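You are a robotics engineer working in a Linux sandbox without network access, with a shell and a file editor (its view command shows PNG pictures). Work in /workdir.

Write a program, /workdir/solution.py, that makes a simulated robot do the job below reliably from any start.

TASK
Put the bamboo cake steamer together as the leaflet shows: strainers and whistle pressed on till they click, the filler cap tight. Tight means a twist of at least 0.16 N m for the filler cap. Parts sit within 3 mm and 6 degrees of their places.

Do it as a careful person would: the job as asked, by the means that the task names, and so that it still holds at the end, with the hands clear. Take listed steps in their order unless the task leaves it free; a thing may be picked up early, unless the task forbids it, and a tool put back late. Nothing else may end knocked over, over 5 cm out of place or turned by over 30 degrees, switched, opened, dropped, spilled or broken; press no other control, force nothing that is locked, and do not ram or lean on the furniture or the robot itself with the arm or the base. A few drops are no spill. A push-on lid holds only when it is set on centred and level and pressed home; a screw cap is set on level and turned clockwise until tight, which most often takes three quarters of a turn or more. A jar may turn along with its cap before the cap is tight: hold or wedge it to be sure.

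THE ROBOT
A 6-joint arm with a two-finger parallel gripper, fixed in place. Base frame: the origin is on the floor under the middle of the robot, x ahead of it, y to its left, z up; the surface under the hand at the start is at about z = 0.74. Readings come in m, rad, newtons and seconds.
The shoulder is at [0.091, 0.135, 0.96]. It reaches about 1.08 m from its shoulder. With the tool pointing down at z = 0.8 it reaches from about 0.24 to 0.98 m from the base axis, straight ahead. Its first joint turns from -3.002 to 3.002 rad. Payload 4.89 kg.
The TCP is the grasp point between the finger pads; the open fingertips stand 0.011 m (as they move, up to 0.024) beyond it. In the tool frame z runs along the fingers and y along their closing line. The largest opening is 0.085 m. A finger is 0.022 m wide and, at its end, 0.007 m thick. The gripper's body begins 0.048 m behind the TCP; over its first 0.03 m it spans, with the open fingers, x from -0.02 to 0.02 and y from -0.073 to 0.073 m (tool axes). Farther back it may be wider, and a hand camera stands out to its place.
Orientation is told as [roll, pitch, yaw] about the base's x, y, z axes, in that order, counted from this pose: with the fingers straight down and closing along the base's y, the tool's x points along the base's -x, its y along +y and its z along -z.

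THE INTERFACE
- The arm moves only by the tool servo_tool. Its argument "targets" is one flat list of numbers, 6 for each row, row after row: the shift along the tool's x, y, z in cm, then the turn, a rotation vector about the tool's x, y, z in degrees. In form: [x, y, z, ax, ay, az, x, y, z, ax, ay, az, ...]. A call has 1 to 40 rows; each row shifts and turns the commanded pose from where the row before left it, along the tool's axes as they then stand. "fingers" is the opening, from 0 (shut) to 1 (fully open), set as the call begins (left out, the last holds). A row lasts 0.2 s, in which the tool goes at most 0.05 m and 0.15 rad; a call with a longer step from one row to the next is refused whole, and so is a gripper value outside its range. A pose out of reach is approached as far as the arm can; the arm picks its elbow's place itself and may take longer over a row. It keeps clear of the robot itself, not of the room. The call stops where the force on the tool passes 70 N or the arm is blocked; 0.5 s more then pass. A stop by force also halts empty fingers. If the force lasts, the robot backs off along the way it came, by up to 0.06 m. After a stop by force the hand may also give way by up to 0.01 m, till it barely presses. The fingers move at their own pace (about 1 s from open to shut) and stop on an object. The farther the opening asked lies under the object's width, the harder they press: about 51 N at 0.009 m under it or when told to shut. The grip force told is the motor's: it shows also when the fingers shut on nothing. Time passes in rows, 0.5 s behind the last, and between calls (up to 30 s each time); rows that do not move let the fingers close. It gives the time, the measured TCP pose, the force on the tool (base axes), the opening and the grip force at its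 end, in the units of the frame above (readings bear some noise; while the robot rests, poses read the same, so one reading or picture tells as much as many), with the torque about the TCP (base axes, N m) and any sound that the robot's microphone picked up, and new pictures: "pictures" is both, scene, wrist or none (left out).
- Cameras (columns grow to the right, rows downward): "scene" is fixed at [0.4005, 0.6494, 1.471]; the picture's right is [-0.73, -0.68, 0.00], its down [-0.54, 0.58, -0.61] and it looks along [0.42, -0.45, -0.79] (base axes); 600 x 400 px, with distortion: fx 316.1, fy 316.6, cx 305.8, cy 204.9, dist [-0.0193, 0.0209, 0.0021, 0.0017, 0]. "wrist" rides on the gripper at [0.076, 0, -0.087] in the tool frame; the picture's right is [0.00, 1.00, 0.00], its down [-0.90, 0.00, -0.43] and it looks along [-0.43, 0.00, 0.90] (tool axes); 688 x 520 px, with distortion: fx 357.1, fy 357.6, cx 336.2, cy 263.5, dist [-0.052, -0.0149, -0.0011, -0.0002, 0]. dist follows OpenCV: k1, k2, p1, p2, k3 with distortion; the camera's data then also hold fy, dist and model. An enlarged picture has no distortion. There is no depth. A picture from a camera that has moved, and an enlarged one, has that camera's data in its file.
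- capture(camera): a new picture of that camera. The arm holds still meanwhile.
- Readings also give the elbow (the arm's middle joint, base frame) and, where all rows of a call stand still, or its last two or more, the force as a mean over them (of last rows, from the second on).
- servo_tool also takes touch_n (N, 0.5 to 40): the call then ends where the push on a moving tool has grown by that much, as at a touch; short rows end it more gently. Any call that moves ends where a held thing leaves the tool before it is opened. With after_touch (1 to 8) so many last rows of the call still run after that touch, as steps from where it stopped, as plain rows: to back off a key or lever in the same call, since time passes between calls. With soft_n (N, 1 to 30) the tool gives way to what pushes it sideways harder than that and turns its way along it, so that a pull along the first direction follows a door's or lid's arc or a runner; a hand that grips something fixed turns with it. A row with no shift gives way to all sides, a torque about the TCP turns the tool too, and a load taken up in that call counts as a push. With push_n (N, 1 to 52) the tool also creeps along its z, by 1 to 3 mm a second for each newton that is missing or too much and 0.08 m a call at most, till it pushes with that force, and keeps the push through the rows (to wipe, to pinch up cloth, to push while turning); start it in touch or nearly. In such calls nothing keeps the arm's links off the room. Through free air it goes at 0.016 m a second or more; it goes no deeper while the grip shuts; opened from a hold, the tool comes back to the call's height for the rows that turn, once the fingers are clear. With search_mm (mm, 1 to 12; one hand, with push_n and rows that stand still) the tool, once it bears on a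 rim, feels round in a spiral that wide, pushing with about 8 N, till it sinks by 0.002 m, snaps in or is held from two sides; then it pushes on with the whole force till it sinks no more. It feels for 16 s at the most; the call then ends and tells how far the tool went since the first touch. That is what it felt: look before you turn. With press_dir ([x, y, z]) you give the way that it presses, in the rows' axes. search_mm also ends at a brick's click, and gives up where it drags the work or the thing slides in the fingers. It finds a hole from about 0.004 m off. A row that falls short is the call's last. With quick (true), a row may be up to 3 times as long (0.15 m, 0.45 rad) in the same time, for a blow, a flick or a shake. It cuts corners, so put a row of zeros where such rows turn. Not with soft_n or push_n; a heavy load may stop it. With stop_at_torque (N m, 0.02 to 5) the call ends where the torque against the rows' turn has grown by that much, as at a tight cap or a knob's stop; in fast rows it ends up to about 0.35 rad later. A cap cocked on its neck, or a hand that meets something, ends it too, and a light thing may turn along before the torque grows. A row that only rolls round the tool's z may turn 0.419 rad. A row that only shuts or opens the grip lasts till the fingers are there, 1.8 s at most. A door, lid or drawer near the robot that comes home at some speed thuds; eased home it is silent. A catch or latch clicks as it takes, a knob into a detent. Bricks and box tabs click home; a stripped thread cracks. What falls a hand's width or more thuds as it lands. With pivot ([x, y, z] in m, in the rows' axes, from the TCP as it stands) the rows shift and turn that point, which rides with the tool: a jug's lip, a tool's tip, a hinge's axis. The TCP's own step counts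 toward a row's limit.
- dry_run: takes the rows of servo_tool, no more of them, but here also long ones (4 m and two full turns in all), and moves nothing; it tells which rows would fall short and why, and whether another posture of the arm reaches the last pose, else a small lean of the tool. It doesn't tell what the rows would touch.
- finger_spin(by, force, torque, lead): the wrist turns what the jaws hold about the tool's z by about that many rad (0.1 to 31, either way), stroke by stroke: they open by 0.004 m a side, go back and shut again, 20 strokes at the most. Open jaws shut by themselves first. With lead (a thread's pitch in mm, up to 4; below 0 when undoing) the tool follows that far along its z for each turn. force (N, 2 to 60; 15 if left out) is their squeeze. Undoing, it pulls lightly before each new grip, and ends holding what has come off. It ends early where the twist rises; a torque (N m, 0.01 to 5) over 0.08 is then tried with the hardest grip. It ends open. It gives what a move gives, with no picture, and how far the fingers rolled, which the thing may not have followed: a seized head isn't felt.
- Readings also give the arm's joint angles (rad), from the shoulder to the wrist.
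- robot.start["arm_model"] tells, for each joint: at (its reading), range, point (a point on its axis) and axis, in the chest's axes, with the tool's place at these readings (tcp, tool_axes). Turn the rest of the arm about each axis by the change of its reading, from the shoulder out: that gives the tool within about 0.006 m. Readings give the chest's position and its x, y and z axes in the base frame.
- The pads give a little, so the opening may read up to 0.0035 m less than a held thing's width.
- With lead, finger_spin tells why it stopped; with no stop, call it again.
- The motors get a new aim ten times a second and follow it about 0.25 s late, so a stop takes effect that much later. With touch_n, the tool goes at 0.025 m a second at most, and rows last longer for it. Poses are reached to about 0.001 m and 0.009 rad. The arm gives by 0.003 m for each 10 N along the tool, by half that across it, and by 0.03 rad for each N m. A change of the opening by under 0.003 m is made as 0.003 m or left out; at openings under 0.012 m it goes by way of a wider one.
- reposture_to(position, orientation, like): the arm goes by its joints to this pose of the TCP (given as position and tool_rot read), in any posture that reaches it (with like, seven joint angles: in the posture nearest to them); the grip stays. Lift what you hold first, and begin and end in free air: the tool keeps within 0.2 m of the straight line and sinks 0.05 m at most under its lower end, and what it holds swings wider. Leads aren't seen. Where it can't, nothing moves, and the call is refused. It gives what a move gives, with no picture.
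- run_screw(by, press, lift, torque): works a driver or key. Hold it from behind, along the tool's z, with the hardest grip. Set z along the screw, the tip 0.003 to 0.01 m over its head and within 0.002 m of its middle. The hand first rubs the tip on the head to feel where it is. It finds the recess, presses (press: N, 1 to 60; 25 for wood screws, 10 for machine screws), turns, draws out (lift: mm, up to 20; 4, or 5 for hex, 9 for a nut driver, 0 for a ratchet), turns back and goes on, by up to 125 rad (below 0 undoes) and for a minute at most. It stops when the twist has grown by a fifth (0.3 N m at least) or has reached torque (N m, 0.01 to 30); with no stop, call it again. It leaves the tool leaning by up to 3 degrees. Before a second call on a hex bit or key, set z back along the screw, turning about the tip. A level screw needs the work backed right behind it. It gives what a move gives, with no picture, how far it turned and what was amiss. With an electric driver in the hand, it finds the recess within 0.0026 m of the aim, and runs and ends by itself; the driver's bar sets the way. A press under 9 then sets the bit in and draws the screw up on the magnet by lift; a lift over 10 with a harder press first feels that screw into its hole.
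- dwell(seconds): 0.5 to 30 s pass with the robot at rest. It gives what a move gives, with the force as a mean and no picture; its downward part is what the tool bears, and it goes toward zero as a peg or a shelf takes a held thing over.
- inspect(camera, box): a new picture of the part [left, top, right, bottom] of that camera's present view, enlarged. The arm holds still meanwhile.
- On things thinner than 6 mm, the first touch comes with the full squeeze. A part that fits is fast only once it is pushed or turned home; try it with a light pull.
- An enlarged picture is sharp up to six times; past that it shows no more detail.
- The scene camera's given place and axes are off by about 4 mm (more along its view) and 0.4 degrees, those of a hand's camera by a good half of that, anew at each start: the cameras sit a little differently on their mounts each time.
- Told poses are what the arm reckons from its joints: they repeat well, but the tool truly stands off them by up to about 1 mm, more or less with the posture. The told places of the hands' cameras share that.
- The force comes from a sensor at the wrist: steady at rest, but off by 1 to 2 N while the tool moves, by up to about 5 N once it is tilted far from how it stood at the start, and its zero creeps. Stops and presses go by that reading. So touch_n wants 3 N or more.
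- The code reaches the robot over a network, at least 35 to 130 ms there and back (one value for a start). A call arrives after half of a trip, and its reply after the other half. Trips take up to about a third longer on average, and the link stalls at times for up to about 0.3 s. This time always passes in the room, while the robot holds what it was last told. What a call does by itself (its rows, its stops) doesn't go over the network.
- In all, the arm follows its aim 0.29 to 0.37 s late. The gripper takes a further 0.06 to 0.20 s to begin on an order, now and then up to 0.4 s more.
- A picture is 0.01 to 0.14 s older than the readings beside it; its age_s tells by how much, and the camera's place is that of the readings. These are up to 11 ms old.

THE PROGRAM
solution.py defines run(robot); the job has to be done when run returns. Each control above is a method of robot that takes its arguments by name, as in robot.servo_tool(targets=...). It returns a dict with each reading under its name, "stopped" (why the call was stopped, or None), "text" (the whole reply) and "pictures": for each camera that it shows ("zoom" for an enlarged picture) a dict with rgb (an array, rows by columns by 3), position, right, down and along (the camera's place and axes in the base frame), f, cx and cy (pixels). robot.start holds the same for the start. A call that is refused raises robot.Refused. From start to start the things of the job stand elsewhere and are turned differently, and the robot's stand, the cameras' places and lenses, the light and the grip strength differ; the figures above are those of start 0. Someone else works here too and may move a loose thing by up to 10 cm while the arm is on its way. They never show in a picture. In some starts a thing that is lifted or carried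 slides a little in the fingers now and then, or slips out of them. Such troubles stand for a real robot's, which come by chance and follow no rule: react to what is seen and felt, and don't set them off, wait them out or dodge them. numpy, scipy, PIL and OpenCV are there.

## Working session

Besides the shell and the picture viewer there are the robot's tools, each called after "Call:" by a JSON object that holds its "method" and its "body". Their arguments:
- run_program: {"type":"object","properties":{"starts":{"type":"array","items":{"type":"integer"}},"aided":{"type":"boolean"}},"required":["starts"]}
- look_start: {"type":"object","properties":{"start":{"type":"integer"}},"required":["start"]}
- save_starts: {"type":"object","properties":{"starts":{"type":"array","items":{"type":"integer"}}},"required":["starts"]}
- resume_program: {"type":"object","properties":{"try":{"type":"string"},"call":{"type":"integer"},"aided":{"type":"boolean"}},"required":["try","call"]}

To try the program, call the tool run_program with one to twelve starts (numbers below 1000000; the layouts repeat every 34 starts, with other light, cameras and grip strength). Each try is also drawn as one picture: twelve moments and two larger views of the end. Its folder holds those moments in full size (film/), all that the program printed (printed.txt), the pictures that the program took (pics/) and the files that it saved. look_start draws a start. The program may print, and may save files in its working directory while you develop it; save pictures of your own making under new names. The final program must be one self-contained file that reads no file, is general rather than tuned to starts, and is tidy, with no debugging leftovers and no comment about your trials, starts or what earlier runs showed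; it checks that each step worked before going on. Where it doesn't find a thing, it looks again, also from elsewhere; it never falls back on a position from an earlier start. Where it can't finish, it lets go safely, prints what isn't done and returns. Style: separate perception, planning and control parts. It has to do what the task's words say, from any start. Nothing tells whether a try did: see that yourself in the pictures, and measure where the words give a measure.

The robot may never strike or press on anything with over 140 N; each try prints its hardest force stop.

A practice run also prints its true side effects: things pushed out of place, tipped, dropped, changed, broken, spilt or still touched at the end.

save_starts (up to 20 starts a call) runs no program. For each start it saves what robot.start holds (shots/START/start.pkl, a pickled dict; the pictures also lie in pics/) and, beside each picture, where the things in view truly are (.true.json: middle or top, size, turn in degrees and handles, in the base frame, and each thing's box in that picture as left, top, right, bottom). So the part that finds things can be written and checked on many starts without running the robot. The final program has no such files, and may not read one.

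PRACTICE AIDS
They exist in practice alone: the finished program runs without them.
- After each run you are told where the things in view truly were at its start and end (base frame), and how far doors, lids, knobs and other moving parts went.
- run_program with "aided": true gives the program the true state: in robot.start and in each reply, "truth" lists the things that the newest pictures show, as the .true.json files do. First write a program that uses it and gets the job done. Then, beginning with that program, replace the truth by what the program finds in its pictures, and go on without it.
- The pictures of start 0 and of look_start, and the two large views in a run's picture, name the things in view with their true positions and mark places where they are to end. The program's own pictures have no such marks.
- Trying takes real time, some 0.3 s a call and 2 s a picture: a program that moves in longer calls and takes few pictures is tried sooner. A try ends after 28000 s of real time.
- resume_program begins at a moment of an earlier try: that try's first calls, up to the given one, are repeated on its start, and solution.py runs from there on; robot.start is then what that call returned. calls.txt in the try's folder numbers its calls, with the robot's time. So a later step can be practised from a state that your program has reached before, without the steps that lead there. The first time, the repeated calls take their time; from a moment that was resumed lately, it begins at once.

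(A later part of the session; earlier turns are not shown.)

Call:
{"method": "run_program", "body": {"starts": [112,113,114,115,116,117,118,119], "aided": true}}

```text
start 112: the program ran to its end; ended at 2060 s after 864 calls; force stops 0; side effects: none; picture: runs/016_start112/film.png
truly, at the start (base frame, m): putu boiler middle [0.873, 0.299, 0.779], turned -105.0 degrees; short bamboo tube middle [0.636, 0.411, 0.768], turned -138.0 degrees; tube lid middle [0.753, 0.513, 0.755], turned 162.0 degrees; short bamboo tube middle [0.698, -0.011, 0.768], turned 60.0 degrees; tube lid middle [0.575, 0.128, 0.755], turned 146.0 degrees; tall bamboo tube middle [0.743, 0.608, 0.78], turned 50.0 degrees; tube lid middle [0.705, 0.283, 0.755], turned -138.0 degrees; tall bamboo tube middle [1.008, 0.031, 0.78], turned 107.0 degrees; tube lid middle [0.717, 0.203, 0.755], turned 0.0 degrees; brass strainer middle [0.635, 0.515, 0.75], turned 28.0 degrees; brass strainer middle [0.831, 0.008, 0.75], turned 91.0 degrees; brass strainer middle [0.901, 0.593, 0.75], turned 79.0 degrees; brass strainer middle [0.942, 0.098, 0.75], turned -108.0 degrees; filler cap middle [0.65, 0.581, 0.749], turned 115.0 degrees; steam whistle middle [0.684, 0.135, 0.751], turned 99.0 degrees
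truly, at the end (base frame, m): putu boiler middle [0.873, 0.299, 0.779], turned -105.0 degrees; short bamboo tube middle [0.848, 0.342, 0.834], turned -105.0 degrees; tube lid middle [0.812, 0.206, 0.893], turned -122.0 degrees; short bamboo tube middle [0.867, 0.409, 0.834], turned 127.0 degrees; tube lid middle [0.867, 0.408, 0.869], turned 25.0 degrees; tall bamboo tube middle [0.83, 0.274, 0.846], turned -91.0 degrees; tube lid middle [0.849, 0.342, 0.869], turned -30.0 degrees; tall bamboo tube middle [0.812, 0.207, 0.846], turned -158.0 degrees; tube lid middle [0.83, 0.273, 0.893], turned 112.0 degrees; filler cap middle [0.935, 0.354, 0.816], turned 130.0 degrees; steam whistle middle [0.897, 0.219, 0.829], turned -172.0 degrees
brass strainer 2: the brass strainer 2 does not slide on
brass strainer 4: the brass strainer had to be raked into the open
The steamer is put together.
calls 864 pics 149 real 2460 cpu 191

start 113: the program ran to its end; ended at 1857 s after 767 calls; force stops 0; side effects: none; picture: runs/016_start113/film.png
truly, at the start (base frame, m): putu boiler middle [0.854, 0.267, 0.779], turned 103.0 degrees; short bamboo tube middle [0.883, 0.606, 0.768], turned 33.0 degrees; tube lid middle [0.525, 0.44, 0.755], turned 82.0 degrees; short bamboo tube middle [0.589, 0.313, 0.768], turned -110.0 degrees; tube lid middle [0.57, 0.222, 0.755], turned -149.0 degrees; tall bamboo tube middle [0.882, 0.49, 0.78], turned 10.0 degrees; tube lid middle [0.702, 0.372, 0.755], turned 4.0 degrees; tall bamboo tube middle [0.77, 0.469, 0.78], turned -90.0 degrees; tube lid middle [0.882, 0.044, 0.755], turned 5.0 degrees; brass strainer middle [0.729, 0.532, 0.75], turned -108.0 degrees; brass strainer middle [0.758, -0.004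, 0.75], turned 101.0 degrees; brass strainer middle [0.681, 0.432, 0.75], turned -107.0 degrees; brass strainer middle [0.49, 0.12, 0.75], turned -130.0 degrees; filler cap middle [0.68, 0.591, 0.749], turned -42.0 degrees; steam whistle middle [0.614, -0.018, 0.751], turned -176.0 degrees
truly, at the end (base frame, m): putu boiler middle [0.853, 0.267, 0.779], turned 103.0 degrees; short bamboo tube middle [0.895, 0.24, 0.834], turned -93.0 degrees; tube lid middle [0.911, 0.171, 0.869], turned -26.0 degrees; short bamboo tube middle [0.911, 0.172, 0.834], turned -10.0 degrees; tube lid middle [0.894, 0.24, 0.869], turned 126.0 degrees; tall bamboo tube middle [0.864, 0.376, 0.846], turned 45.0 degrees; tube lid middle [0.863, 0.376, 0.893], turned -69.0 degrees; tall bamboo tube middle [0.879, 0.308, 0.846], turned 130.0 degrees; tube lid middle [0.879, 0.309, 0.893], turned -28.0 degrees; filler cap middle [0.825, 0.188, 0.816], turned -89.0 degrees; steam whistle middle [0.794, 0.325, 0.829], turned 38.0 degrees
filler cap: the filler cap does not slide on
steam whistle: the steam whistle has slipped out of the fingers
brass strainer 4: the brass strainer 4 does not slide on
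The steamer is put together.
calls 767 pics 133 real 2292 cpu 153

start 114: the program ran to its end; ended at 1486 s after 667 calls; force stops 0; side effects: none; picture: runs/016_start114/film.png
truly, at the start (base frame, m): putu boiler middle [0.703, 0.38, 0.779], turned -93.0 degrees; short bamboo tube middle [0.697, 0.828, 0.768], turned 86.0 degrees; tube lid middle [0.477, 0.497, 0.755], turned -1.0 degrees; short bamboo tube middle [0.582, 0.173, 0.768], turned -84.0 degrees; tube lid middle [0.581, 0.101, 0.755], turned -60.0 degrees; tall bamboo tube middle [0.406, 0.482, 0.78], turned 179.0 degrees; tube lid middle [0.394, 0.551, 0.755], turned 132.0 degrees; tall bamboo tube middle [0.47, 0.146, 0.78], turned 108.0 degrees; tube lid middle [0.743, 0.036, 0.755], turned -3.0 degrees; brass strainer middle [0.625, 0.604, 0.75], turned -125.0 degrees; brass strainer middle [0.48, 0.266, 0.75], turned 156.0 degrees; brass strainer middle [0.66, 0.7, 0.75], turned 179.0 degrees; brass strainer middle [0.352, 0.287, 0.75], turned -163.0 degrees; filler cap middle [0.551, 0.515, 0.749], turned -114.0 degrees; steam whistle middle [0.616, 0.009, 0.751], turned -48.0 degrees
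truly, at the end (base frame, m): putu boiler middle [0.705, 0.38, 0.779], turned -94.0 degrees; short bamboo tube middle [0.673, 0.417, 0.834], turned 142.0 degrees; tube lid middle [0.668, 0.347, 0.893], turned 47.0 degrees; short bamboo tube middle [0.677, 0.486, 0.834], turned -20.0 degrees; tube lid middle [0.663, 0.277, 0.893], turned -45.0 degrees; tall bamboo tube middle [0.663, 0.278, 0.846], turned 12.0 degrees; tube lid middle [0.673, 0.416, 0.869], turned 173.0 degrees; tall bamboo tube middle [0.668, 0.347, 0.846], turned -166.0 degrees; tube lid middle [0.677, 0.486, 0.869], turned 92.0 degrees; filler cap middle [0.754, 0.446, 0.816], turned -167.0 degrees; steam whistle middle [0.745, 0.307, 0.829], turned -172.0 degrees; steamer leaflet middle [0.965, 0.42, 0.873], turned -91.0 degrees
The steamer is put together.
calls 667 pics 108 real 1811 cpu 130

start 115: the program ran to its end; ended at 1422 s after 592 calls; force stops 0; side effects: none; picture: runs/016_start115/film.png
truly, at the start (base frame, m): putu boiler middle [0.776, 0.439, 0.779], turned 96.0 degrees; short bamboo tube middle [0.828, 0.662, 0.768], turned -19.0 degrees; tube lid middle [0.535, 0.507, 0.755], turned 18.0 degrees; short bamboo tube middle [0.614, 0.552, 0.768], turned -9.0 degrees; tube lid middle [0.435, 0.528, 0.755], turned 26.0 degrees; tall bamboo tube middle [0.683, 0.787, 0.78], turned 163.0 degrees; tube lid middle [0.525, 0.421, 0.755], turned 24.0 degrees; tall bamboo tube middle [0.841, 0.208, 0.78], turned -50.0 degrees; tube lid middle [0.431, 0.377, 0.755], turned 26.0 degrees; brass strainer middle [0.51, 0.734, 0.75], turned -65.0 degrees; brass strainer middle [0.62, 0.334, 0.75], turned 176.0 degrees; brass strainer middle [0.585, 0.614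, 0.75], turned 148.0 degrees; brass strainer middle [0.632, 0.1, 0.75], turned 100.0 degrees; filler cap middle [0.58, 0.722, 0.749], turned 155.0 degrees; steam whistle middle [0.579, 0.23, 0.751], turned -155.0 degrees
truly, at the end (base frame, m): putu boiler middle [0.775, 0.439, 0.779], turned 96.0 degrees; short bamboo tube middle [0.814, 0.408, 0.834], turned -165.0 degrees; tube lid middle [0.798, 0.548, 0.893], turned -65.0 degrees; short bamboo tube middle [0.821, 0.338, 0.834], turned -31.0 degrees; tube lid middle [0.806, 0.478, 0.893], turned 33.0 degrees; tall bamboo tube middle [0.798, 0.547, 0.846], turned -160.0 degrees; tube lid middle [0.821, 0.339, 0.869], turned 91.0 degrees; tall bamboo tube middle [0.806, 0.478, 0.846], turned -29.0 degrees; tube lid middle [0.814, 0.408, 0.869], turned 92.0 degrees; filler cap middle [0.739, 0.364, 0.816], turned 98.0 degrees; steam whistle middle [0.723, 0.503, 0.829], turned -142.0 degrees
The steamer is put together.
calls 592 pics 87 real 1726 cpu 93

start 116: the program ran to its end; ended at 2448 s after 1062 calls; force stops 0; side effects: none; picture: runs/016_start116/film.png
truly, at the start (base frame, m): putu boiler middle [0.699, 0.384, 0.779], turned -98.0 degrees; short bamboo tube middle [0.8, 0.693, 0.768], turned 26.0 degrees; tube lid middle [0.476, 0.426, 0.755], turned 26.0 degrees; short bamboo tube middle [0.555, 0.256, 0.768], turned -178.0 degrees; tube lid middle [0.854, 0.307, 0.755], turned 119.0 degrees; tall bamboo tube middle [0.526, 0.341, 0.78], turned -155.0 degrees; tube lid middle [0.496, 0.603, 0.755], turned -138.0 degrees; tall bamboo tube middle [0.659, -0.095, 0.78], turned -132.0 degrees; tube lid middle [0.447, 0.235, 0.755], turned -102.0 degrees;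 brass strainer middle [0.399, 0.495, 0.75], turned 35.0 degrees; brass strainer middle [0.485, 0.07, 0.75], turned -80.0 degrees; brass strainer middle [0.846, 0.605, 0.75], turned -35.0 degrees; brass strainer middle [0.621, 0.095, 0.75], turned 14.0 degrees; filler cap middle [0.701, 0.695, 0.749], turned -132.0 degrees; steam whistle middle [0.576, 0.172, 0.751], turned 178.0 degrees
truly, at the end (base frame, m): putu boiler middle [0.7, 0.384, 0.779], turned -98.0 degrees; short bamboo tube middle [0.67, 0.424, 0.834], turned -117.0 degrees; tube lid middle [0.65, 0.286, 0.893], turned 80.0 degrees; short bamboo tube middle [0.68, 0.493, 0.834], turned -59.0 degrees; tube lid middle [0.66, 0.355, 0.893], turned -121.0 degrees; tall bamboo tube middle [0.66, 0.355, 0.846], turned -88.0 degrees; tube lid middle [0.67, 0.425, 0.869], turned -102.0 degrees; tall bamboo tube middle [0.65, 0.286, 0.846], turned 96.0 degrees; tube lid middle [0.68, 0.494, 0.869], turned -35.0 degrees; filler cap middle [0.754, 0.447, 0.816], turned 11.0 degrees; steam whistle middle [0.734, 0.308, 0.829], turned -46.0 degrees; steamer leaflet middle [1.006, 0.298, 0.873], turned -89.0 degrees
brass strainer 3: the brass strainer 3 does not slide on
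tube lid 4: the hand met something on its way down to the tube lid
tube lid 4: the hand met something on its way down to the tube lid
tube lid 4: the tube lid had to be raked into the open
tube lid 4: the hand met something on its way down to the tube lid
tube lid 4: the hand met something on its way down to the tube lid
tube lid 4: the tube lid had to be raked into the open
The steamer is put together.
calls 1062 pics 219 real 2761 cpu 221

start 117: the program ran to its end; ended at 2974 s after 1285 calls; force stops 0; side effects: none; picture: runs/016_start117/film.png
truly, at the start (base frame, m): putu boiler middle [0.807, 0.333, 0.779], turned -89.0 degrees; short bamboo tube middle [0.56, 0.577, 0.768], turned 103.0 degrees; tube lid middle [0.547, 0.428, 0.755], turned -175.0 degrees; short bamboo tube middle [0.717, 0.025, 0.768], turned 178.0 degrees; tube lid middle [0.773, 0.093, 0.755], turned -150.0 degrees; tall bamboo tube middle [0.572, 0.679, 0.78], turned -106.0 degrees; tube lid middle [0.612, 0.479, 0.755], turned 92.0 degrees; tall bamboo tube middle [0.694, 0.123, 0.78], turned 119.0 degrees; tube lid middle [0.533, 0.213, 0.755], turned 19.0 degrees; brass strainer middle [0.68, 0.59, 0.75], turned 1.0 degrees; brass strainer middle [0.867, 0.032, 0.75], turned 179.0 degrees; brass strainer middle [0.668, 0.317, 0.75], turned 21.0 degrees; brass strainer middle [0.92, 0.106, 0.75], turned 9.0 degrees; filler cap middle [0.851, 0.567, 0.749], turned -130.0 degrees; steam whistle middle [0.45, 0.212, 0.751], turned 143.0 degrees
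truly, at the end (base frame, m): putu boiler middle [0.807, 0.333, 0.779], turned -89.0 degrees; short bamboo tube middle [0.77, 0.438, 0.834], turned -14.0 degrees; tube lid middle [0.772, 0.299, 0.893], turned -114.0 degrees; short bamboo tube middle [0.771, 0.367, 0.834], turned -161.0 degrees; tube lid middle [0.773, 0.228, 0.893], turned -166.0 degrees; tall bamboo tube middle [0.772, 0.298, 0.846], turned -60.0 degrees; tube lid middle [0.771, 0.367, 0.869], turned 153.0 degrees; tall bamboo tube middle [0.773, 0.228, 0.846], turned 164.0 degrees; tube lid middle [0.769, 0.438, 0.869], turned 106.0 degrees; filler cap middle [0.851, 0.404, 0.816], turned 36.0 degrees; steam whistle middle [0.853, 0.264, 0.829], turned -44.0 degrees
filler cap: the hand met something on its way down to the filler cap
filler cap: the hand met something on its way down to the filler cap
filler cap: the filler cap had to be raked into the open
filler cap: the filler cap has slipped out of the fingers
steam whistle: the steam whistle has slipped out of the fingers
steam whistle: the steam whistle has slipped out of the fingers
brass strainer 3: the brass strainer 3 does not slide on
brass strainer 3: the brass strainer has slipped out of the fingers
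brass strainer 3: the brass strainer 3 does not slide on
brass strainer 4: the brass strainer has slipped out of the fingers
brass strainer 4: the brass strainer 4 does not slide on
The steamer is put together.
calls 1285 pics 261 real 3415 cpu 334

start 118: the program ran to its end; ended at 2626 s after 1210 calls; force stops 0; side effects: none; picture: runs/016_start118/film.png
truly, at the start (base frame, m): putu boiler middle [0.65, 0.325, 0.779], turned -86.0 degrees; short bamboo tube middle [0.411, 0.374, 0.768], turned -158.0 degrees; tube lid middle [0.39, 0.555, 0.755], turned 43.0 degrees; short bamboo tube middle [0.395, 0.294, 0.768], turned -25.0 degrees; tube lid middle [0.526, 0.647, 0.755], turned 174.0 degrees; tall bamboo tube middle [0.599, 0.561, 0.78], turned 95.0 degrees; tube lid middle [0.753, 0.54, 0.755], turned -107.0 degrees; tall bamboo tube middle [0.629, -0.066, 0.78], turned 160.0 degrees; tube lid middle [0.441, 0.09, 0.755], turned 103.0 degrees; brass strainer middle [0.678, 0.521, 0.75], turned -21.0 degrees; brass strainer middle [0.542, 0.124, 0.75], turned -153.0 degrees; brass strainer middle [0.476, 0.416, 0.75], turned -169.0 degrees; brass strainer middle [0.711, 0.116, 0.75], turned -7.0 degrees; filler cap middle [0.726, 0.644, 0.749], turned -46.0 degrees; steam whistle middle [0.791, 0.307, 0.751], turned 15.0 degrees
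truly, at the end (base frame, m): putu boiler middle [0.65, 0.325, 0.779], turned -86.0 degrees; short bamboo tube middle [0.608, 0.427, 0.834], turned 79.0 degrees; tube lid middle [0.614, 0.357, 0.869], turned 92.0 degrees; short bamboo tube middle [0.613, 0.358, 0.834], turned 39.0 degrees; tube lid middle [0.607, 0.427, 0.869], turned -135.0 degrees; tall bamboo tube middle [0.618, 0.288, 0.846], turned 131.0 degrees; tube lid middle [0.624, 0.218, 0.893], turned 83.0 degrees; tall bamboo tube middle [0.623, 0.218, 0.846], turned 19.0 degrees; tube lid middle [0.618, 0.287, 0.893], turned -169.0 degrees; filler cap middle [0.69, 0.398, 0.816], turned 103.0 degrees; steam whistle middle [0.7, 0.258, 0.829], turned -66.0 degrees; steamer leaflet middle [0.951, 0.324, 0.873], turned -84.0 degrees
steam whistle: the steam whistle has slipped out of the fingers
steam whistle: the steam whistle has slipped out of the fingers
steam whistle: the steam whistle has slipped out of the fingers
brass strainer 4: the hand met something on its way down to the brass strainer
brass strainer 4: the brass strainer 4 does not slide on
tall bamboo tube 4: the hand met something on its way down to the tall bamboo tube
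tall bamboo tube 4: the hand met something on its way down to the tall bamboo tube
tall bamboo tube 4: the tall bamboo tube had to be raked into the open
tall bamboo tube 4: the hand met something on its way down to the tall bamboo tube
tube lid 3: the tube lid has slipped out of the fingers
The steamer is put together.
calls 1210 pics 259 real 2921 cpu 262

start 119: the program ran to its end; ended at 2012 s after 843 calls; force stops 0; side effects: none; picture: runs/016_start119/film.png
truly, at the start (base frame, m): putu boiler middle [0.763, 0.29, 0.779], turned -90.0 degrees; short bamboo tube middle [0.903, 0.376, 0.768], turned 99.0 degrees; tube lid middle [0.623, 0.35, 0.755], turned -177.0 degrees; short bamboo tube middle [0.642, 0.077, 0.768], turned -53.0 degrees; tube lid middle [0.699, -0.01, 0.755], turned 30.0 degrees; tall bamboo tube middle [0.714, 0.499, 0.78], turned 29.0 degrees; tube lid middle [0.521, 0.197, 0.755], turned 87.0 degrees; tall bamboo tube middle [0.617, 0.192, 0.78], turned -173.0 degrees; tube lid middle [0.591, -0.011, 0.755], turned 38.0 degrees; brass strainer middle [0.789, 0.629, 0.75], turned 15.0 degrees; brass strainer middle [0.854, -0.118, 0.75], turned 30.0 degrees; brass strainer middle [0.596, 0.467, 0.75], turned -83.0 degrees; brass strainer middle [0.804, 0.037, 0.75], turned -11.0 degrees; filler cap middle [0.826, 0.558, 0.749], turned 34.0 degrees; steam whistle middle [0.572, 0.266, 0.751], turned -132.0 degrees
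truly, at the end (base frame, m): putu boiler middle [0.765, 0.291, 0.779], turned -90.0 degrees; short bamboo tube middle [0.73, 0.327, 0.834], turned 2.0 degrees; tube lid middle [0.729, 0.257, 0.893], turned -73.0 degrees; short bamboo tube middle [0.73, 0.397, 0.834], turned -23.0 degrees; tube lid middle [0.729, 0.187, 0.893], turned -4.0 degrees; tall bamboo tube middle [0.728, 0.186, 0.846], turned 171.0 degrees; tube lid middle [0.73, 0.397, 0.869], turned 168.0 degrees; tall bamboo tube middle [0.729, 0.257, 0.846], turned -82.0 degrees; tube lid middle [0.73, 0.327, 0.869], turned 142.0 degrees; filler cap middle [0.81, 0.361, 0.816], turned -10.0 degrees; steam whistle middle [0.809, 0.221, 0.829], turned -75.0 degrees
brass strainer 1: the fingers did not close on the brass strainer
brass strainer 3: the brass strainer 3 does not slide on
The steamer is put together.
calls 843 pics 145 real 2387 cpu 214
```

```bash
cd /workdir/work; python3 sm.py 016 | cut -c1-190
```

```text
016_start112 t 2060 done 14 err 1.0/1.7 searches 5 
    84 LAID filler cap (90, 180) [ 0.78   -0.08    0.7495]
    101 NOT LAID brass strainer Setback('no way')
    152 LAID brass strainer (90,) [0.56  0.58  0.755]
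    169 LAID tube lid (55, 105) [0.5    0.02   0.7641]
    181 NOT LAID tall bamboo tube Setback('the tall bamboo tube has slipped out of the fingers')
    214 SCENE 10 missing ['brass strainer'] strays [([0.938, 0.096, 0.754])] 
    214 SCENE ['filler cap [ 0.779 -0.081] t0 e3.2 WRONG(filler cap t180)']
    229 SCENE 16 missing ['brass strainer'] strays [([0.939, 0.097, 0.754])] 
    229 SCENE ['filler cap [ 0.779 -0.081] t0 e3.2 WRONG(filler cap t180)']
    261 SCENE 9 missing ['brass strainer'] strays [] 
    261 SCENE ['brass strainer [0.562 0.584] t0 e5.0 WRONG(brass strainer t90)']
    276 SCENE ['brass strainer [0.562 0.584] t0 e5.0 WRONG(brass strainer t90)']
    530 brass strainer 2: the brass strainer 2 does not slide on
    577 SCENE 10 missing ['brass strainer'] strays [([0.938, 0.096, 0.754])] 
    577 SCENE ['brass strainer [ 0.581 -0.183] t0 e3.0 WRONG(brass strainer t180)']
    590 SCENE ['brass strainer [ 0.581 -0.183] t0 e3.0 WRONG(brass strainer t180)']
    611 HELD brass strainer [0.846 0.338] t1 e0.4 match 0.49 SLID [-1.5  0.  -1.1] 0.3
    656 HELD brass strainer [0.815 0.218] t31 e0.8 match 0.59 SLID [-1.3  0.  -1.6] 1.0
    687 brass strainer 4: the brass strainer had to be raked into the open
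016_start113 t 1857 done 14 err 0.8/1.7 searches 8 
    71 LAID filler cap (90,) [0.62  0.54  0.757]
    80 travel<put_down<scatter HEARD thud 
    81 NOT LAID brass strainer Setback('the brass strainer has slipped out of the fingers')
    125 LAID brass strainer (90,) [0.68  0.24  0.755]
    138 LAID tube lid (55, 105) [ 0.54   -0.16    0.7641]
    154 LAID short bamboo tube (90,) [0.5   0.02  0.761]
    190 SCENE ['brass strainer [0.683 0.242] t0 e5.4 WRONG(brass strainer t90)']
    230 filler cap: the filler cap does not slide on
    266 SCENE ['brass strainer [0.684 0.242] t0 e5.2 WRONG(brass strainer t90)', 'filler cap [ 0.821 -0.142] t0 e1.2 WRONG(filler cap t180)']
    360 travel<look_at<slide_on HEARD thud 
    361 steam whistle: the steam whistle has slipped out of the fingers
    524 SEEN ['SEEN brass strainer [0.581 0.348] t0 e4.5 WRONG(brass strainer t90)']
    566 brass strainer 4: the brass strainer 4 does not slide on
016_start114 t 1486 done 14 err 1.1/1.6 searches 3 
    85 slide<put_down<scatter HEARD thud 
    87 NOT LAID filler cap Setback('the filler cap has slipped out of the fingers')
    128 NOT LAID brass strainer Setback('the hand was stopped on its way: out of reach')
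    193 LAID brass strainer (90,) [0.5   0.66  0.755]
    210 LAID tube lid (55, 105) [0.56   0.54   0.7641]
    225 LAID tall bamboo tube (90,) [0.36  0.72  0.761]
016_start115 t 1422 done 14 err 0.8/1.3 searches 1 
    82 LAID filler cap (90, 180) [ 0.54   -0.02    0.7495]
    109 LAID brass strainer (90, 180) [0.5    0.3    0.7505]
    126 LAID brass strainer (90,) [ 0.64  -0.06   0.755]
    143 LAID tube lid (55, 105) [ 0.46   -0.08    0.7641]
    158 LAID short bamboo tube (90,) [0.44  0.7   0.761]
    532 HELD tall bamboo tube [0.754 0.47 ] t14 e1.8 match 0.44 SLID [-0.3  0.   1.8] 1.2
016_start116 t 2448 done 14 err 1.1/1.8 searches 7 
    51 NOT LAID filler cap Setback('the hand was stopped on its way: out of reach')
    112 SEEN ['SEEN brass strainer [ 0.676 -0.22 ] t0 e6.0 WRONG(brass strainer t90)']
    113 NOT LAID brass strainer AttributeError("'NoneType' object has no attribute 'pick'")
    171 LAID brass strainer (90,) [0.4   0.34  0.755]
    174 SEEN ['brass strainer [0.398 0.339] t0 e5.6 WRONG(brass strainer t90)']
    186 LAID tube lid (55, 105) [ 0.54   -0.18    0.7641]
    203 LAID tall bamboo tube (90,) [ 0.4   -0.22   0.761]
    408 HELD brass strainer [0.688 0.404] t40 e1.5 WRONG(brass strainer t144) match 0.54 SLID [-0.6  0.  -1.2] 4.8
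    434 brass strainer 3: the brass strainer 3 does not slide on
    488 SEEN ['SEEN brass strainer [ 0.676 -0.22 ] t0 e6.4 WRONG(brass strainer t90)']
    612 HELD short bamboo tube [0.726 0.457] t29 e1.8 match 0.45 SLID [0.5 0.  0.9] 0.9
    766 tube lid 4: the hand met something on its way down to the tube lid
    841 tube lid 4: the hand met something on its way down to the tube lid
    920 tube lid 4: the tube lid had to be raked into the open
    991 tube lid 4: the hand met something on its way down to the tube lid
    1065 tube lid 4: the hand met something on its way down to the tube lid
    1138 tube lid 4: the tube lid had to be raked into the open
016_start117 t 2974 done 14 err 1.2/1.8 searches 9 NOLEAFLET
    82 LAID filler cap (90, 180) [ 0.62   -0.04    0.7495]
    113 LAID brass strainer (90, 180) [ 0.5    -0.16    0.7505]
    128 LAID brass strainer (90,) [ 0.46  -0.06   0.755]
    143 LAID tube lid (55, 105) [0.46   0.34   0.7641]
    153 travel<put_down<scatter HEARD thud 
    154 NOT LAID short bamboo tube Setback('the short bamboo tube has slipped out of the fingers')
    203 SCENE 12 missing ['tube lid'] strays [([0.45 , 0.349, 0.754])] 
    203 SCENE ['filler cap [ 0.623 -0.041] t0 e1.3 WRONG(filler cap t180)']
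    225 SCENE 18 missing ['tube lid'] strays [([0.45 , 0.349, 0.754])] 
    225 SCENE ['filler cap [ 0.621 -0.041] t0 e1.4 WRONG(filler cap t180)']
    271 filler cap: the hand met something on its way down to the filler cap
    314 SCENE 12 missing ['tube lid'] strays [([0.45 , 0.349, 0.754])] 
    314 SCENE ['filler cap [ 0.621 -0.04 ] t0 e1.1 WRONG(filler cap t180)']
    329 SCENE 18 missing ['tube lid'] strays [([0.45 , 0.349, 0.754])] 
    329 SCENE ['filler cap [ 0.621 -0.04 ] t0 e1.1 WRONG(filler cap t180)']
    350 filler cap: the hand met something on its way down to the filler cap
    411 filler cap: the filler cap had to be raked into the open
    451 SCENE 12 missing ['tube lid'] strays [([0.45 , 0.348, 0.754])] 
    451 SCENE ['filler cap [ 0.616 -0.065] t0 e1.2 WRONG(filler cap t180)']
    466 SCENE 18 missing ['tube lid'] strays [([0.45 , 0.348, 0.754])] 
    466 SCENE ['filler cap [ 0.616 -0.065] t0 e1.2 WRONG(filler cap t180)']
    484 travel<put_down<fetch HEARD thud 
    485 filler cap: the filler cap has slipped out of the fingers
    524 SCENE ['filler cap [0.559 0.147] t0 e1.6 WRONG(filler cap t180)']
    617 steam whistle: the steam whistle has slipped out of the fingers
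    670 steam whistle: the steam whistle has slipped out of the fingers
    721 HELD steam whistle [0.869 0.203] t50 e0.6 match 0.58 SLID [0.6 0.  2.3] 4.8
    811 HELD brass strainer [0.772 0.24 ] t34 e0.3 WRONG(brass strainer t150) match 0.59 SLID [-1.   0.  -0.5] 3.7
    840 brass strainer 3: the brass strainer 3 does not slide on
    841 travel<put_down<free_the_hand HEARD thud 
    842 brass strainer 3: the brass strainer has slipped out of the fingers
    901 HELD brass strainer [0.772 0.239] t34 e0.5 WRONG(brass strainer t150) match 0.56 SLID [-0.9  0.  -0.5] 4.1
    929 brass strainer 3: the brass strainer 3 does not slide on
    1038 travel<look_at<slide_on HEARD thud 
    1039 brass strainer 4: the brass strainer has slipped out of the fingers
    1101 HELD brass strainer [0.789 0.284] t34 e0.8 WRONG(brass strainer t149) match 0.55 SLID [-0.2  0.   0.4] 4.8
    1127 brass strainer 4: the brass strainer 4 does not slide on
016_start118 t 2626 done 14 err 1.1/1.7 searches 4 
    83 LAID filler cap (90, 180) [0.46   0.2    0.7495]
    93 NOT LAID brass strainer Setback('the brass strainer has slipped out of the fingers')
    136 SCENE ['filler cap [0.461 0.201] t0 e0.8 WRONG(filler cap t180)']
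    153 LAID brass strainer (90,) [ 0.54  -0.18   0.755]
    170 LAID tube lid (55, 105) [ 0.46   -0.06    0.7641]
    187 LAID tall bamboo tube (90,) [0.38  0.72  0.761]
    321 steam whistle: the steam whistle has slipped out of the fingers
    374 SCENE ['steam whistle [0.756 0.289] t97 e12.1 WRONG(steam whistle t57)']
    383 SEEN ['SEEN steam whistle [0.756 0.288] t97 e12.2 WRONG(steam whistle t57)']
    388 steam whistle: the steam whistle has slipped out of the fingers
    455 travel<look_at<slide_on HEARD thud 
    456 steam whistle: the steam whistle has slipped out of the fingers
    632 brass strainer 4: the hand met something on its way down to the brass strainer
    700 HELD brass strainer [0.623 0.272] t39 e1.3 WRONG(brass strainer t145) match 0.52 SLID [-0.6  0.  -0.2] 4.1
    716 brass strainer 4: the brass strainer 4 does not slide on
    878 HELD tall bamboo tube [0.665 0.314] t0 e0.4 match 0.56 SLID [ 0.4  0.  20.8] 0.0
    897 tall bamboo tube 4: the hand met something on its way down to the tall bamboo tube
    965 tall bamboo tube 4: the hand met something on its way down to the tall bamboo tube
    1038 tall bamboo tube 4: the tall bamboo tube had to be raked into the open
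    1101 tall bamboo tube 4: the hand met something on its way down to the tall bamboo tube
    1253 tube lid 3: the tube lid has slipped out of the fingers
016_start119 t 2012 done 14 err 0.9/1.8 searches 3 
    37 SCENE 11 missing ['brass strainer'] strays [([0.595, 0.462, 0.754])] 
    86 LAID filler cap (90, 180) [0.48   0.38   0.7495]
    116 LAID brass strainer (90, 180) [ 0.44   -0.26    0.7505]
    133 LAID brass strainer (90,) [0.46  0.04  0.755]
    148 LAID tube lid (55, 105) [ 0.74   -0.16    0.7641]
    170 LAID tall bamboo tube (90,) [ 0.72  -0.04   0.761]
    223 SCENE 13 missing ['brass strainer', 'tube lid'] strays [([ 0.733, -0.162,  0.754]), ([0.462, 0.04 , 0.754])] 
    223 SCENE ['filler cap [0.481 0.381] t0 e1.2 WRONG(filler cap t180)']
    240 SCENE 19 missing ['tube lid'] strays [([ 0.733, -0.162,  0.754])] 
    240 SCENE ['filler cap [0.481 0.381] t0 e1.2 WRONG(filler cap t180)']
    365 SEEN ['SEEN brass strainer [0.596 0.467] t180 e0.6 WRONG(brass strainer t0)']
    376 brass strainer 1: the fingers did not close on the brass strainer
    416 SCENE 11 missing ['tube lid'] strays [([ 0.733, -0.163,  0.754])] 
    435 SCENE 17 missing ['tube lid'] strays [([ 0.733, -0.163,  0.754])] 
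    518 HELD brass strainer [0.714 0.202] t35 e1.7 WRONG(brass strainer t150) match 0.50 SLID [-0.7  0.  -2.4] 4.8
    546 brass strainer 3: the brass strainer 3 does not slide on
    601 SCENE 13 missing ['tube lid'] strays [([ 0.733, -0.162,  0.754])] 
    618 SCENE 19 missing ['tube lid'] strays [([ 0.733, -0.162,  0.754])] 
```

```bash
cd /workdir/runs; v(){ sed -n "$2" $1/log.txt | grep -v settle | cut -c1-230 | sed 's/  */ /g; s/ M \[[^]]*\]//'; echo; }; v 016_start116 758,767p; v 016_start116 836,841p; v 016_start117 262,272p; v 016_start117 400,411p; v 016_start118 626,633p;  v 016_start118 890,898p; v 016_start119 360,376p; grep -h -B3 "out of reach')" 016_start11[46]/log.txt | cut -c1-200
```

```text
650 t1639 travel<approach<fetch 33 {'fingers': 0.729} p [ 0.5398 -0.1899 0.857 ] F [-0.3 -0.1 0.9] gap 0.0629 
653 PIC 112 find_again<approach<fetch
 SEEN tube lid [ 0.542 -0.187] t126 e1.4
654 t1643 slide<pick_up<fetch 2 p [ 0.5369 -0.1876 0.8537] F [-0.6 -0.1 1.1] gap 0.0629 
655 t1648 slide<pick_up<fetch 20 {'touch_n': 5} p [ 0.5383 -0.1873 0.775 ] F [-0.7 -0.1 1.1] gap 0.0629 OUT OF REACH
656 t1649 slide<pick_up<fetch 4 p [ 0.5374 -0.1873 0.8551] F [-0.6 0.1 1. ] gap 0.0629 
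!!!!! tube lid 4: the hand met something on its way down to the tube lid
657 t1651 set_fingers<free_the_hand 1 {'fingers': 0.834} p [ 0.5374 -0.1873 0.8551] F [-0.7 0. 0.8] gap 0.0707 

716 PIC 129 find_again<approach<fetch
 SEEN tube lid [ 0.543 -0.187] t126 e1.2
717 t1759 slide<pick_up<fetch 2 p [ 0.538 -0.1875 0.8549] F [-0.6 0.1 1.1] gap 0.0629 
718 t1764 slide<pick_up<fetch 20 {'touch_n': 5} p [ 0.5391 -0.1877 0.7744] F [-0.4 -0.4 1.4] gap 0.0629 OUT OF REACH
719 t1765 slide<pick_up<fetch 4 p [ 0.5372 -0.1873 0.8539] F [-0.6 -0.4 1.1] gap 0.0629 
!!!!! tube lid 4: the hand met something on its way down to the tube lid

244 t584 travel<approach<fetch 40 {'fingers': 0.635} p [0.6331 0.0087 0.8778] F [-0.2 0.9 -1.8] gap 0.0544 
245 t586 travel<approach<fetch 6 {'fingers': 0.635} p [ 0.6101 -0.0348 0.857 ] F [-0.8 1.6 -1.7] gap 0.0544 
248 PIC 51 find_again<approach<fetch
 SEEN filler cap [ 0.623 -0.041] t180 e1.3; short bamboo tube [ 0.712 -0.072] t90 e1.0
249 t591 slide<pick_up<fetch 2 p [ 0.6111 -0.0345 0.8544] F [-0.9 1.1 -1.6] gap 0.0544 
250 t596 slide<pick_up<fetch 20 {'touch_n': 5} p [ 0.6116 -0.0344 0.7855] F [-0.4 1.1 -2.6] gap 0.0544 STOP stopped in row 20: the arm was blocked (forearm on something outside); the commanded pose 
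251 t598 slide<pick_up<fetch 4 p [ 0.6106 -0.0336 0.8542] F [-0.9 1. -2.3] gap 0.0544 
!!!!! filler cap: the hand met something on its way down to the filler cap
252 t599 set_fingers<free_the_hand 1 {'fingers': 0.734} p [ 0.6107 -0.0336 0.8542] F [-1.1 1.1 -2.4] gap 0.0624 

369 t851 travel<look_at<find_again<fetch 20 {'fingers': 0.824} p [ 0.531 -0.039 0.8825] F [ 0.5 1. -0.7] gap 0.0704 
370 PIC 85 look_at<find_again<fetch
 SEEN filler cap [ 0.623 -0.04 ] t180 e0.8
371 t861 travel<rake<fetch 27 {'fingers': 0.0} p [ 0.622 -0.0076 0.8582] F [-0.1 0.3 -0.2] gap 0.0 
372 t864 slide<rake<fetch 4 {'touch_n': 4} p [ 0.6222 -0.0075 0.8082] F [ 0.3 0.6 -0.3] gap 0.0 
373 t870 slide<rake<fetch 27 {'touch_n': 3} p [ 0.6214 -0.0072 0.7679] F [ 0.3 0.2 -0.3] gap 0.0 
374 t872 rake<fetch 4 {'touch_n': 8} p [ 0.6217 -0.0146 0.7681] F [ 0.3 0.4 -0.4] gap 0.0 
375 t873 rake<fetch 4 {'touch_n': 8} p [ 0.622 -0.0225 0.7678] F [ 0.1 0.7 -0.5] gap 0.0 
376 t875 rake<fetch 4 {'touch_n': 8} p [ 0.6221 -0.0293 0.7681] F [ 0.6 0.7 -0.4] gap 0.0 
377 t876 rake<fetch 4 {'touch_n': 8} p [ 0.6226 -0.0366 0.7681] F [ 0.3 0.5 -0.5] gap 0.0 
378 t879 withdraw<rake<fetch 11 p [ 0.622 -0.0373 0.8659] F [-0.6 0.4 -0.8] gap 0.0 
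!!!!! filler cap: the filler cap had to be raked into the open

564 PIC 107 find_again<approach<fetch
 SEEN brass strainer [ 0.541 -0.18 ] t90 e0.5
565 t1275 slide<pick_up<fetch 3 p [ 0.5223 -0.1783 0.8544] F [ 2.8 0.4 -2.9] gap 0.0503 
566 t1277 slide<pick_up<fetch 20 {'touch_n': 5} p [ 0.522 -0.1782 0.8223] F [ 3.1 0.8 -3. ] gap 0.0503 OUT OF REACH
567 t1278 slide<pick_up<fetch 2 p [ 0.5229 -0.178 0.8546] F [ 3.3 0.6 -3.4] gap 0.0503 
!!!!! brass strainer 4: the hand met something on its way down to the brass strainer
568 t1279 set_fingers<free_the_hand 1 {'fingers': 0.686} p [ 0.5227 -0.1783 0.8545] F [ 3. 0.1 -3.4] gap 0.0585 

788 PIC 151 find_again<approach<fetch
 SEEN tall bamboo tube [0.383 0.719] t90 e1.0
789 t1804 slide<pick_up<fetch 2 p [0.3732 0.6947 0.8536] F [ 4.7 -1.4 -3. ] gap 0.0604 
790 t1809 slide<pick_up<fetch 20 {'touch_n': 5} p [0.3737 0.6955 0.7872] F [ 4.7 -1.9 -3.4] gap 0.0604 STOP stopped in row 20: the arm was blocked (forearm on something outside); the commanded pose 
791 t1811 slide<pick_up<fetch 4 p [0.3735 0.6941 0.8537] F [ 4.3 -1.4 -3.5] gap 0.0604 
!!!!! tall bamboo tube 4: the hand met something on its way down to the tall bamboo tube
792 t1812 set_fingers<free_the_hand 1 {'fingers': 0.805} p [0.3734 0.6942 0.8539] F [ 4.4 -1.8 -3.1] gap 0.0683 

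===== DONE steam whistle [-1. 0.3 -0. ] tilt 0
328 t826 travel<approach<fetch 15 {'fingers': 0.588} p [0.5957 0.4661 0.8565] F [ 0.4 0.8 -0.3] gap 0.0504 
331 PIC 53 find_again<approach<fetch
 SEEN brass strainer [0.596 0.467] t180 e0.6 WRONG(brass strainer t0); tube lid [0.622 0.351] t0 e1.6
332 t836 travel<approach<fetch 25 {'fingers': 0.588} p [0.8027 0.0374 0.8537] F [ 0.9 1.3 -0.4] gap 0.0504 
335 PIC 54 find_again<approach<fetch
 SEEN brass strainer [0.803 0.037] t0 e0.9
336 t840 slide<pick_up<fetch 2 p [0.8024 0.0384 0.8558] F [0.3 0.8 0.1] gap 0.0504 
337 t845 slide<pick_up<fetch 19 {'touch_n': 5} p [0.8031 0.0378 0.7676] F [ 0.5 1. -0.1] gap 0.0504 
338 t846 set_fingers<pick_up<fetch 1 {'fingers': 0.0} p [0.8031 0.0378 0.7677] F [ 0.9 0.9 -0.6] gap 0.0 
339 t848 set_fingers<pick_up<fetch 1 {'fingers': 0.588} p [0.8031 0.0378 0.7677] F [ 0.6 0.8 -0.4] gap 0.0499 
340 t850 slide<pick_up<fetch 5 p [0.8029 0.0377 0.8554] F [ 0. 0.7 -0.5] gap 0.0499 
!!!!! brass strainer 1: the fingers did not close on the brass strainer

119 PIC 30 sweep<survey<scatter
   SCENE 12 missing [] boiler [0.7047 0.3797] leaflet strays [] | tube lid [0.744 0.038] t0 e2.1; steam whistle [0.617 0.009] t97 e1.4; short bamboo tube [0.582 0.174] t0 e0.7; tube lid [0.583 0.102] 
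120 t290 travel<approach<scatter 40 {'fingers': 0.588} p [0.6418 0.7082 0.863 ] F [0.7 2.8 1.2] M [-0.11  0.25 -0.36] gap 0.0504   OUT OF REACH
!!!!! NOT LAID brass strainer Setback('the hand was stopped on its way: out of reach')
--
   CALIB [-0.4  0.8  0.6] [-0.31 -0.   -0.02]
   SCENE 16 missing [] boiler [0.6983 0.384 ] leaflet strays [] | brass strainer [0.398 0.495] t0 e1.4; tube lid [0.447 0.235] t0 e0.5; tube lid [0.477 0.427] t0 e1.0; brass strainer [0.485 0.07 ] t0 
47 t125 travel<approach<scatter 15 {'fingers': 0.635} p [0.6925 0.6937 0.8555] F [-0.3 -0.7  1. ] M [0.14 0.07 0.12] gap 0.0544   OUT OF REACH
!!!!! NOT LAID filler cap Setback('the hand was stopped on its way: out of reach')
```

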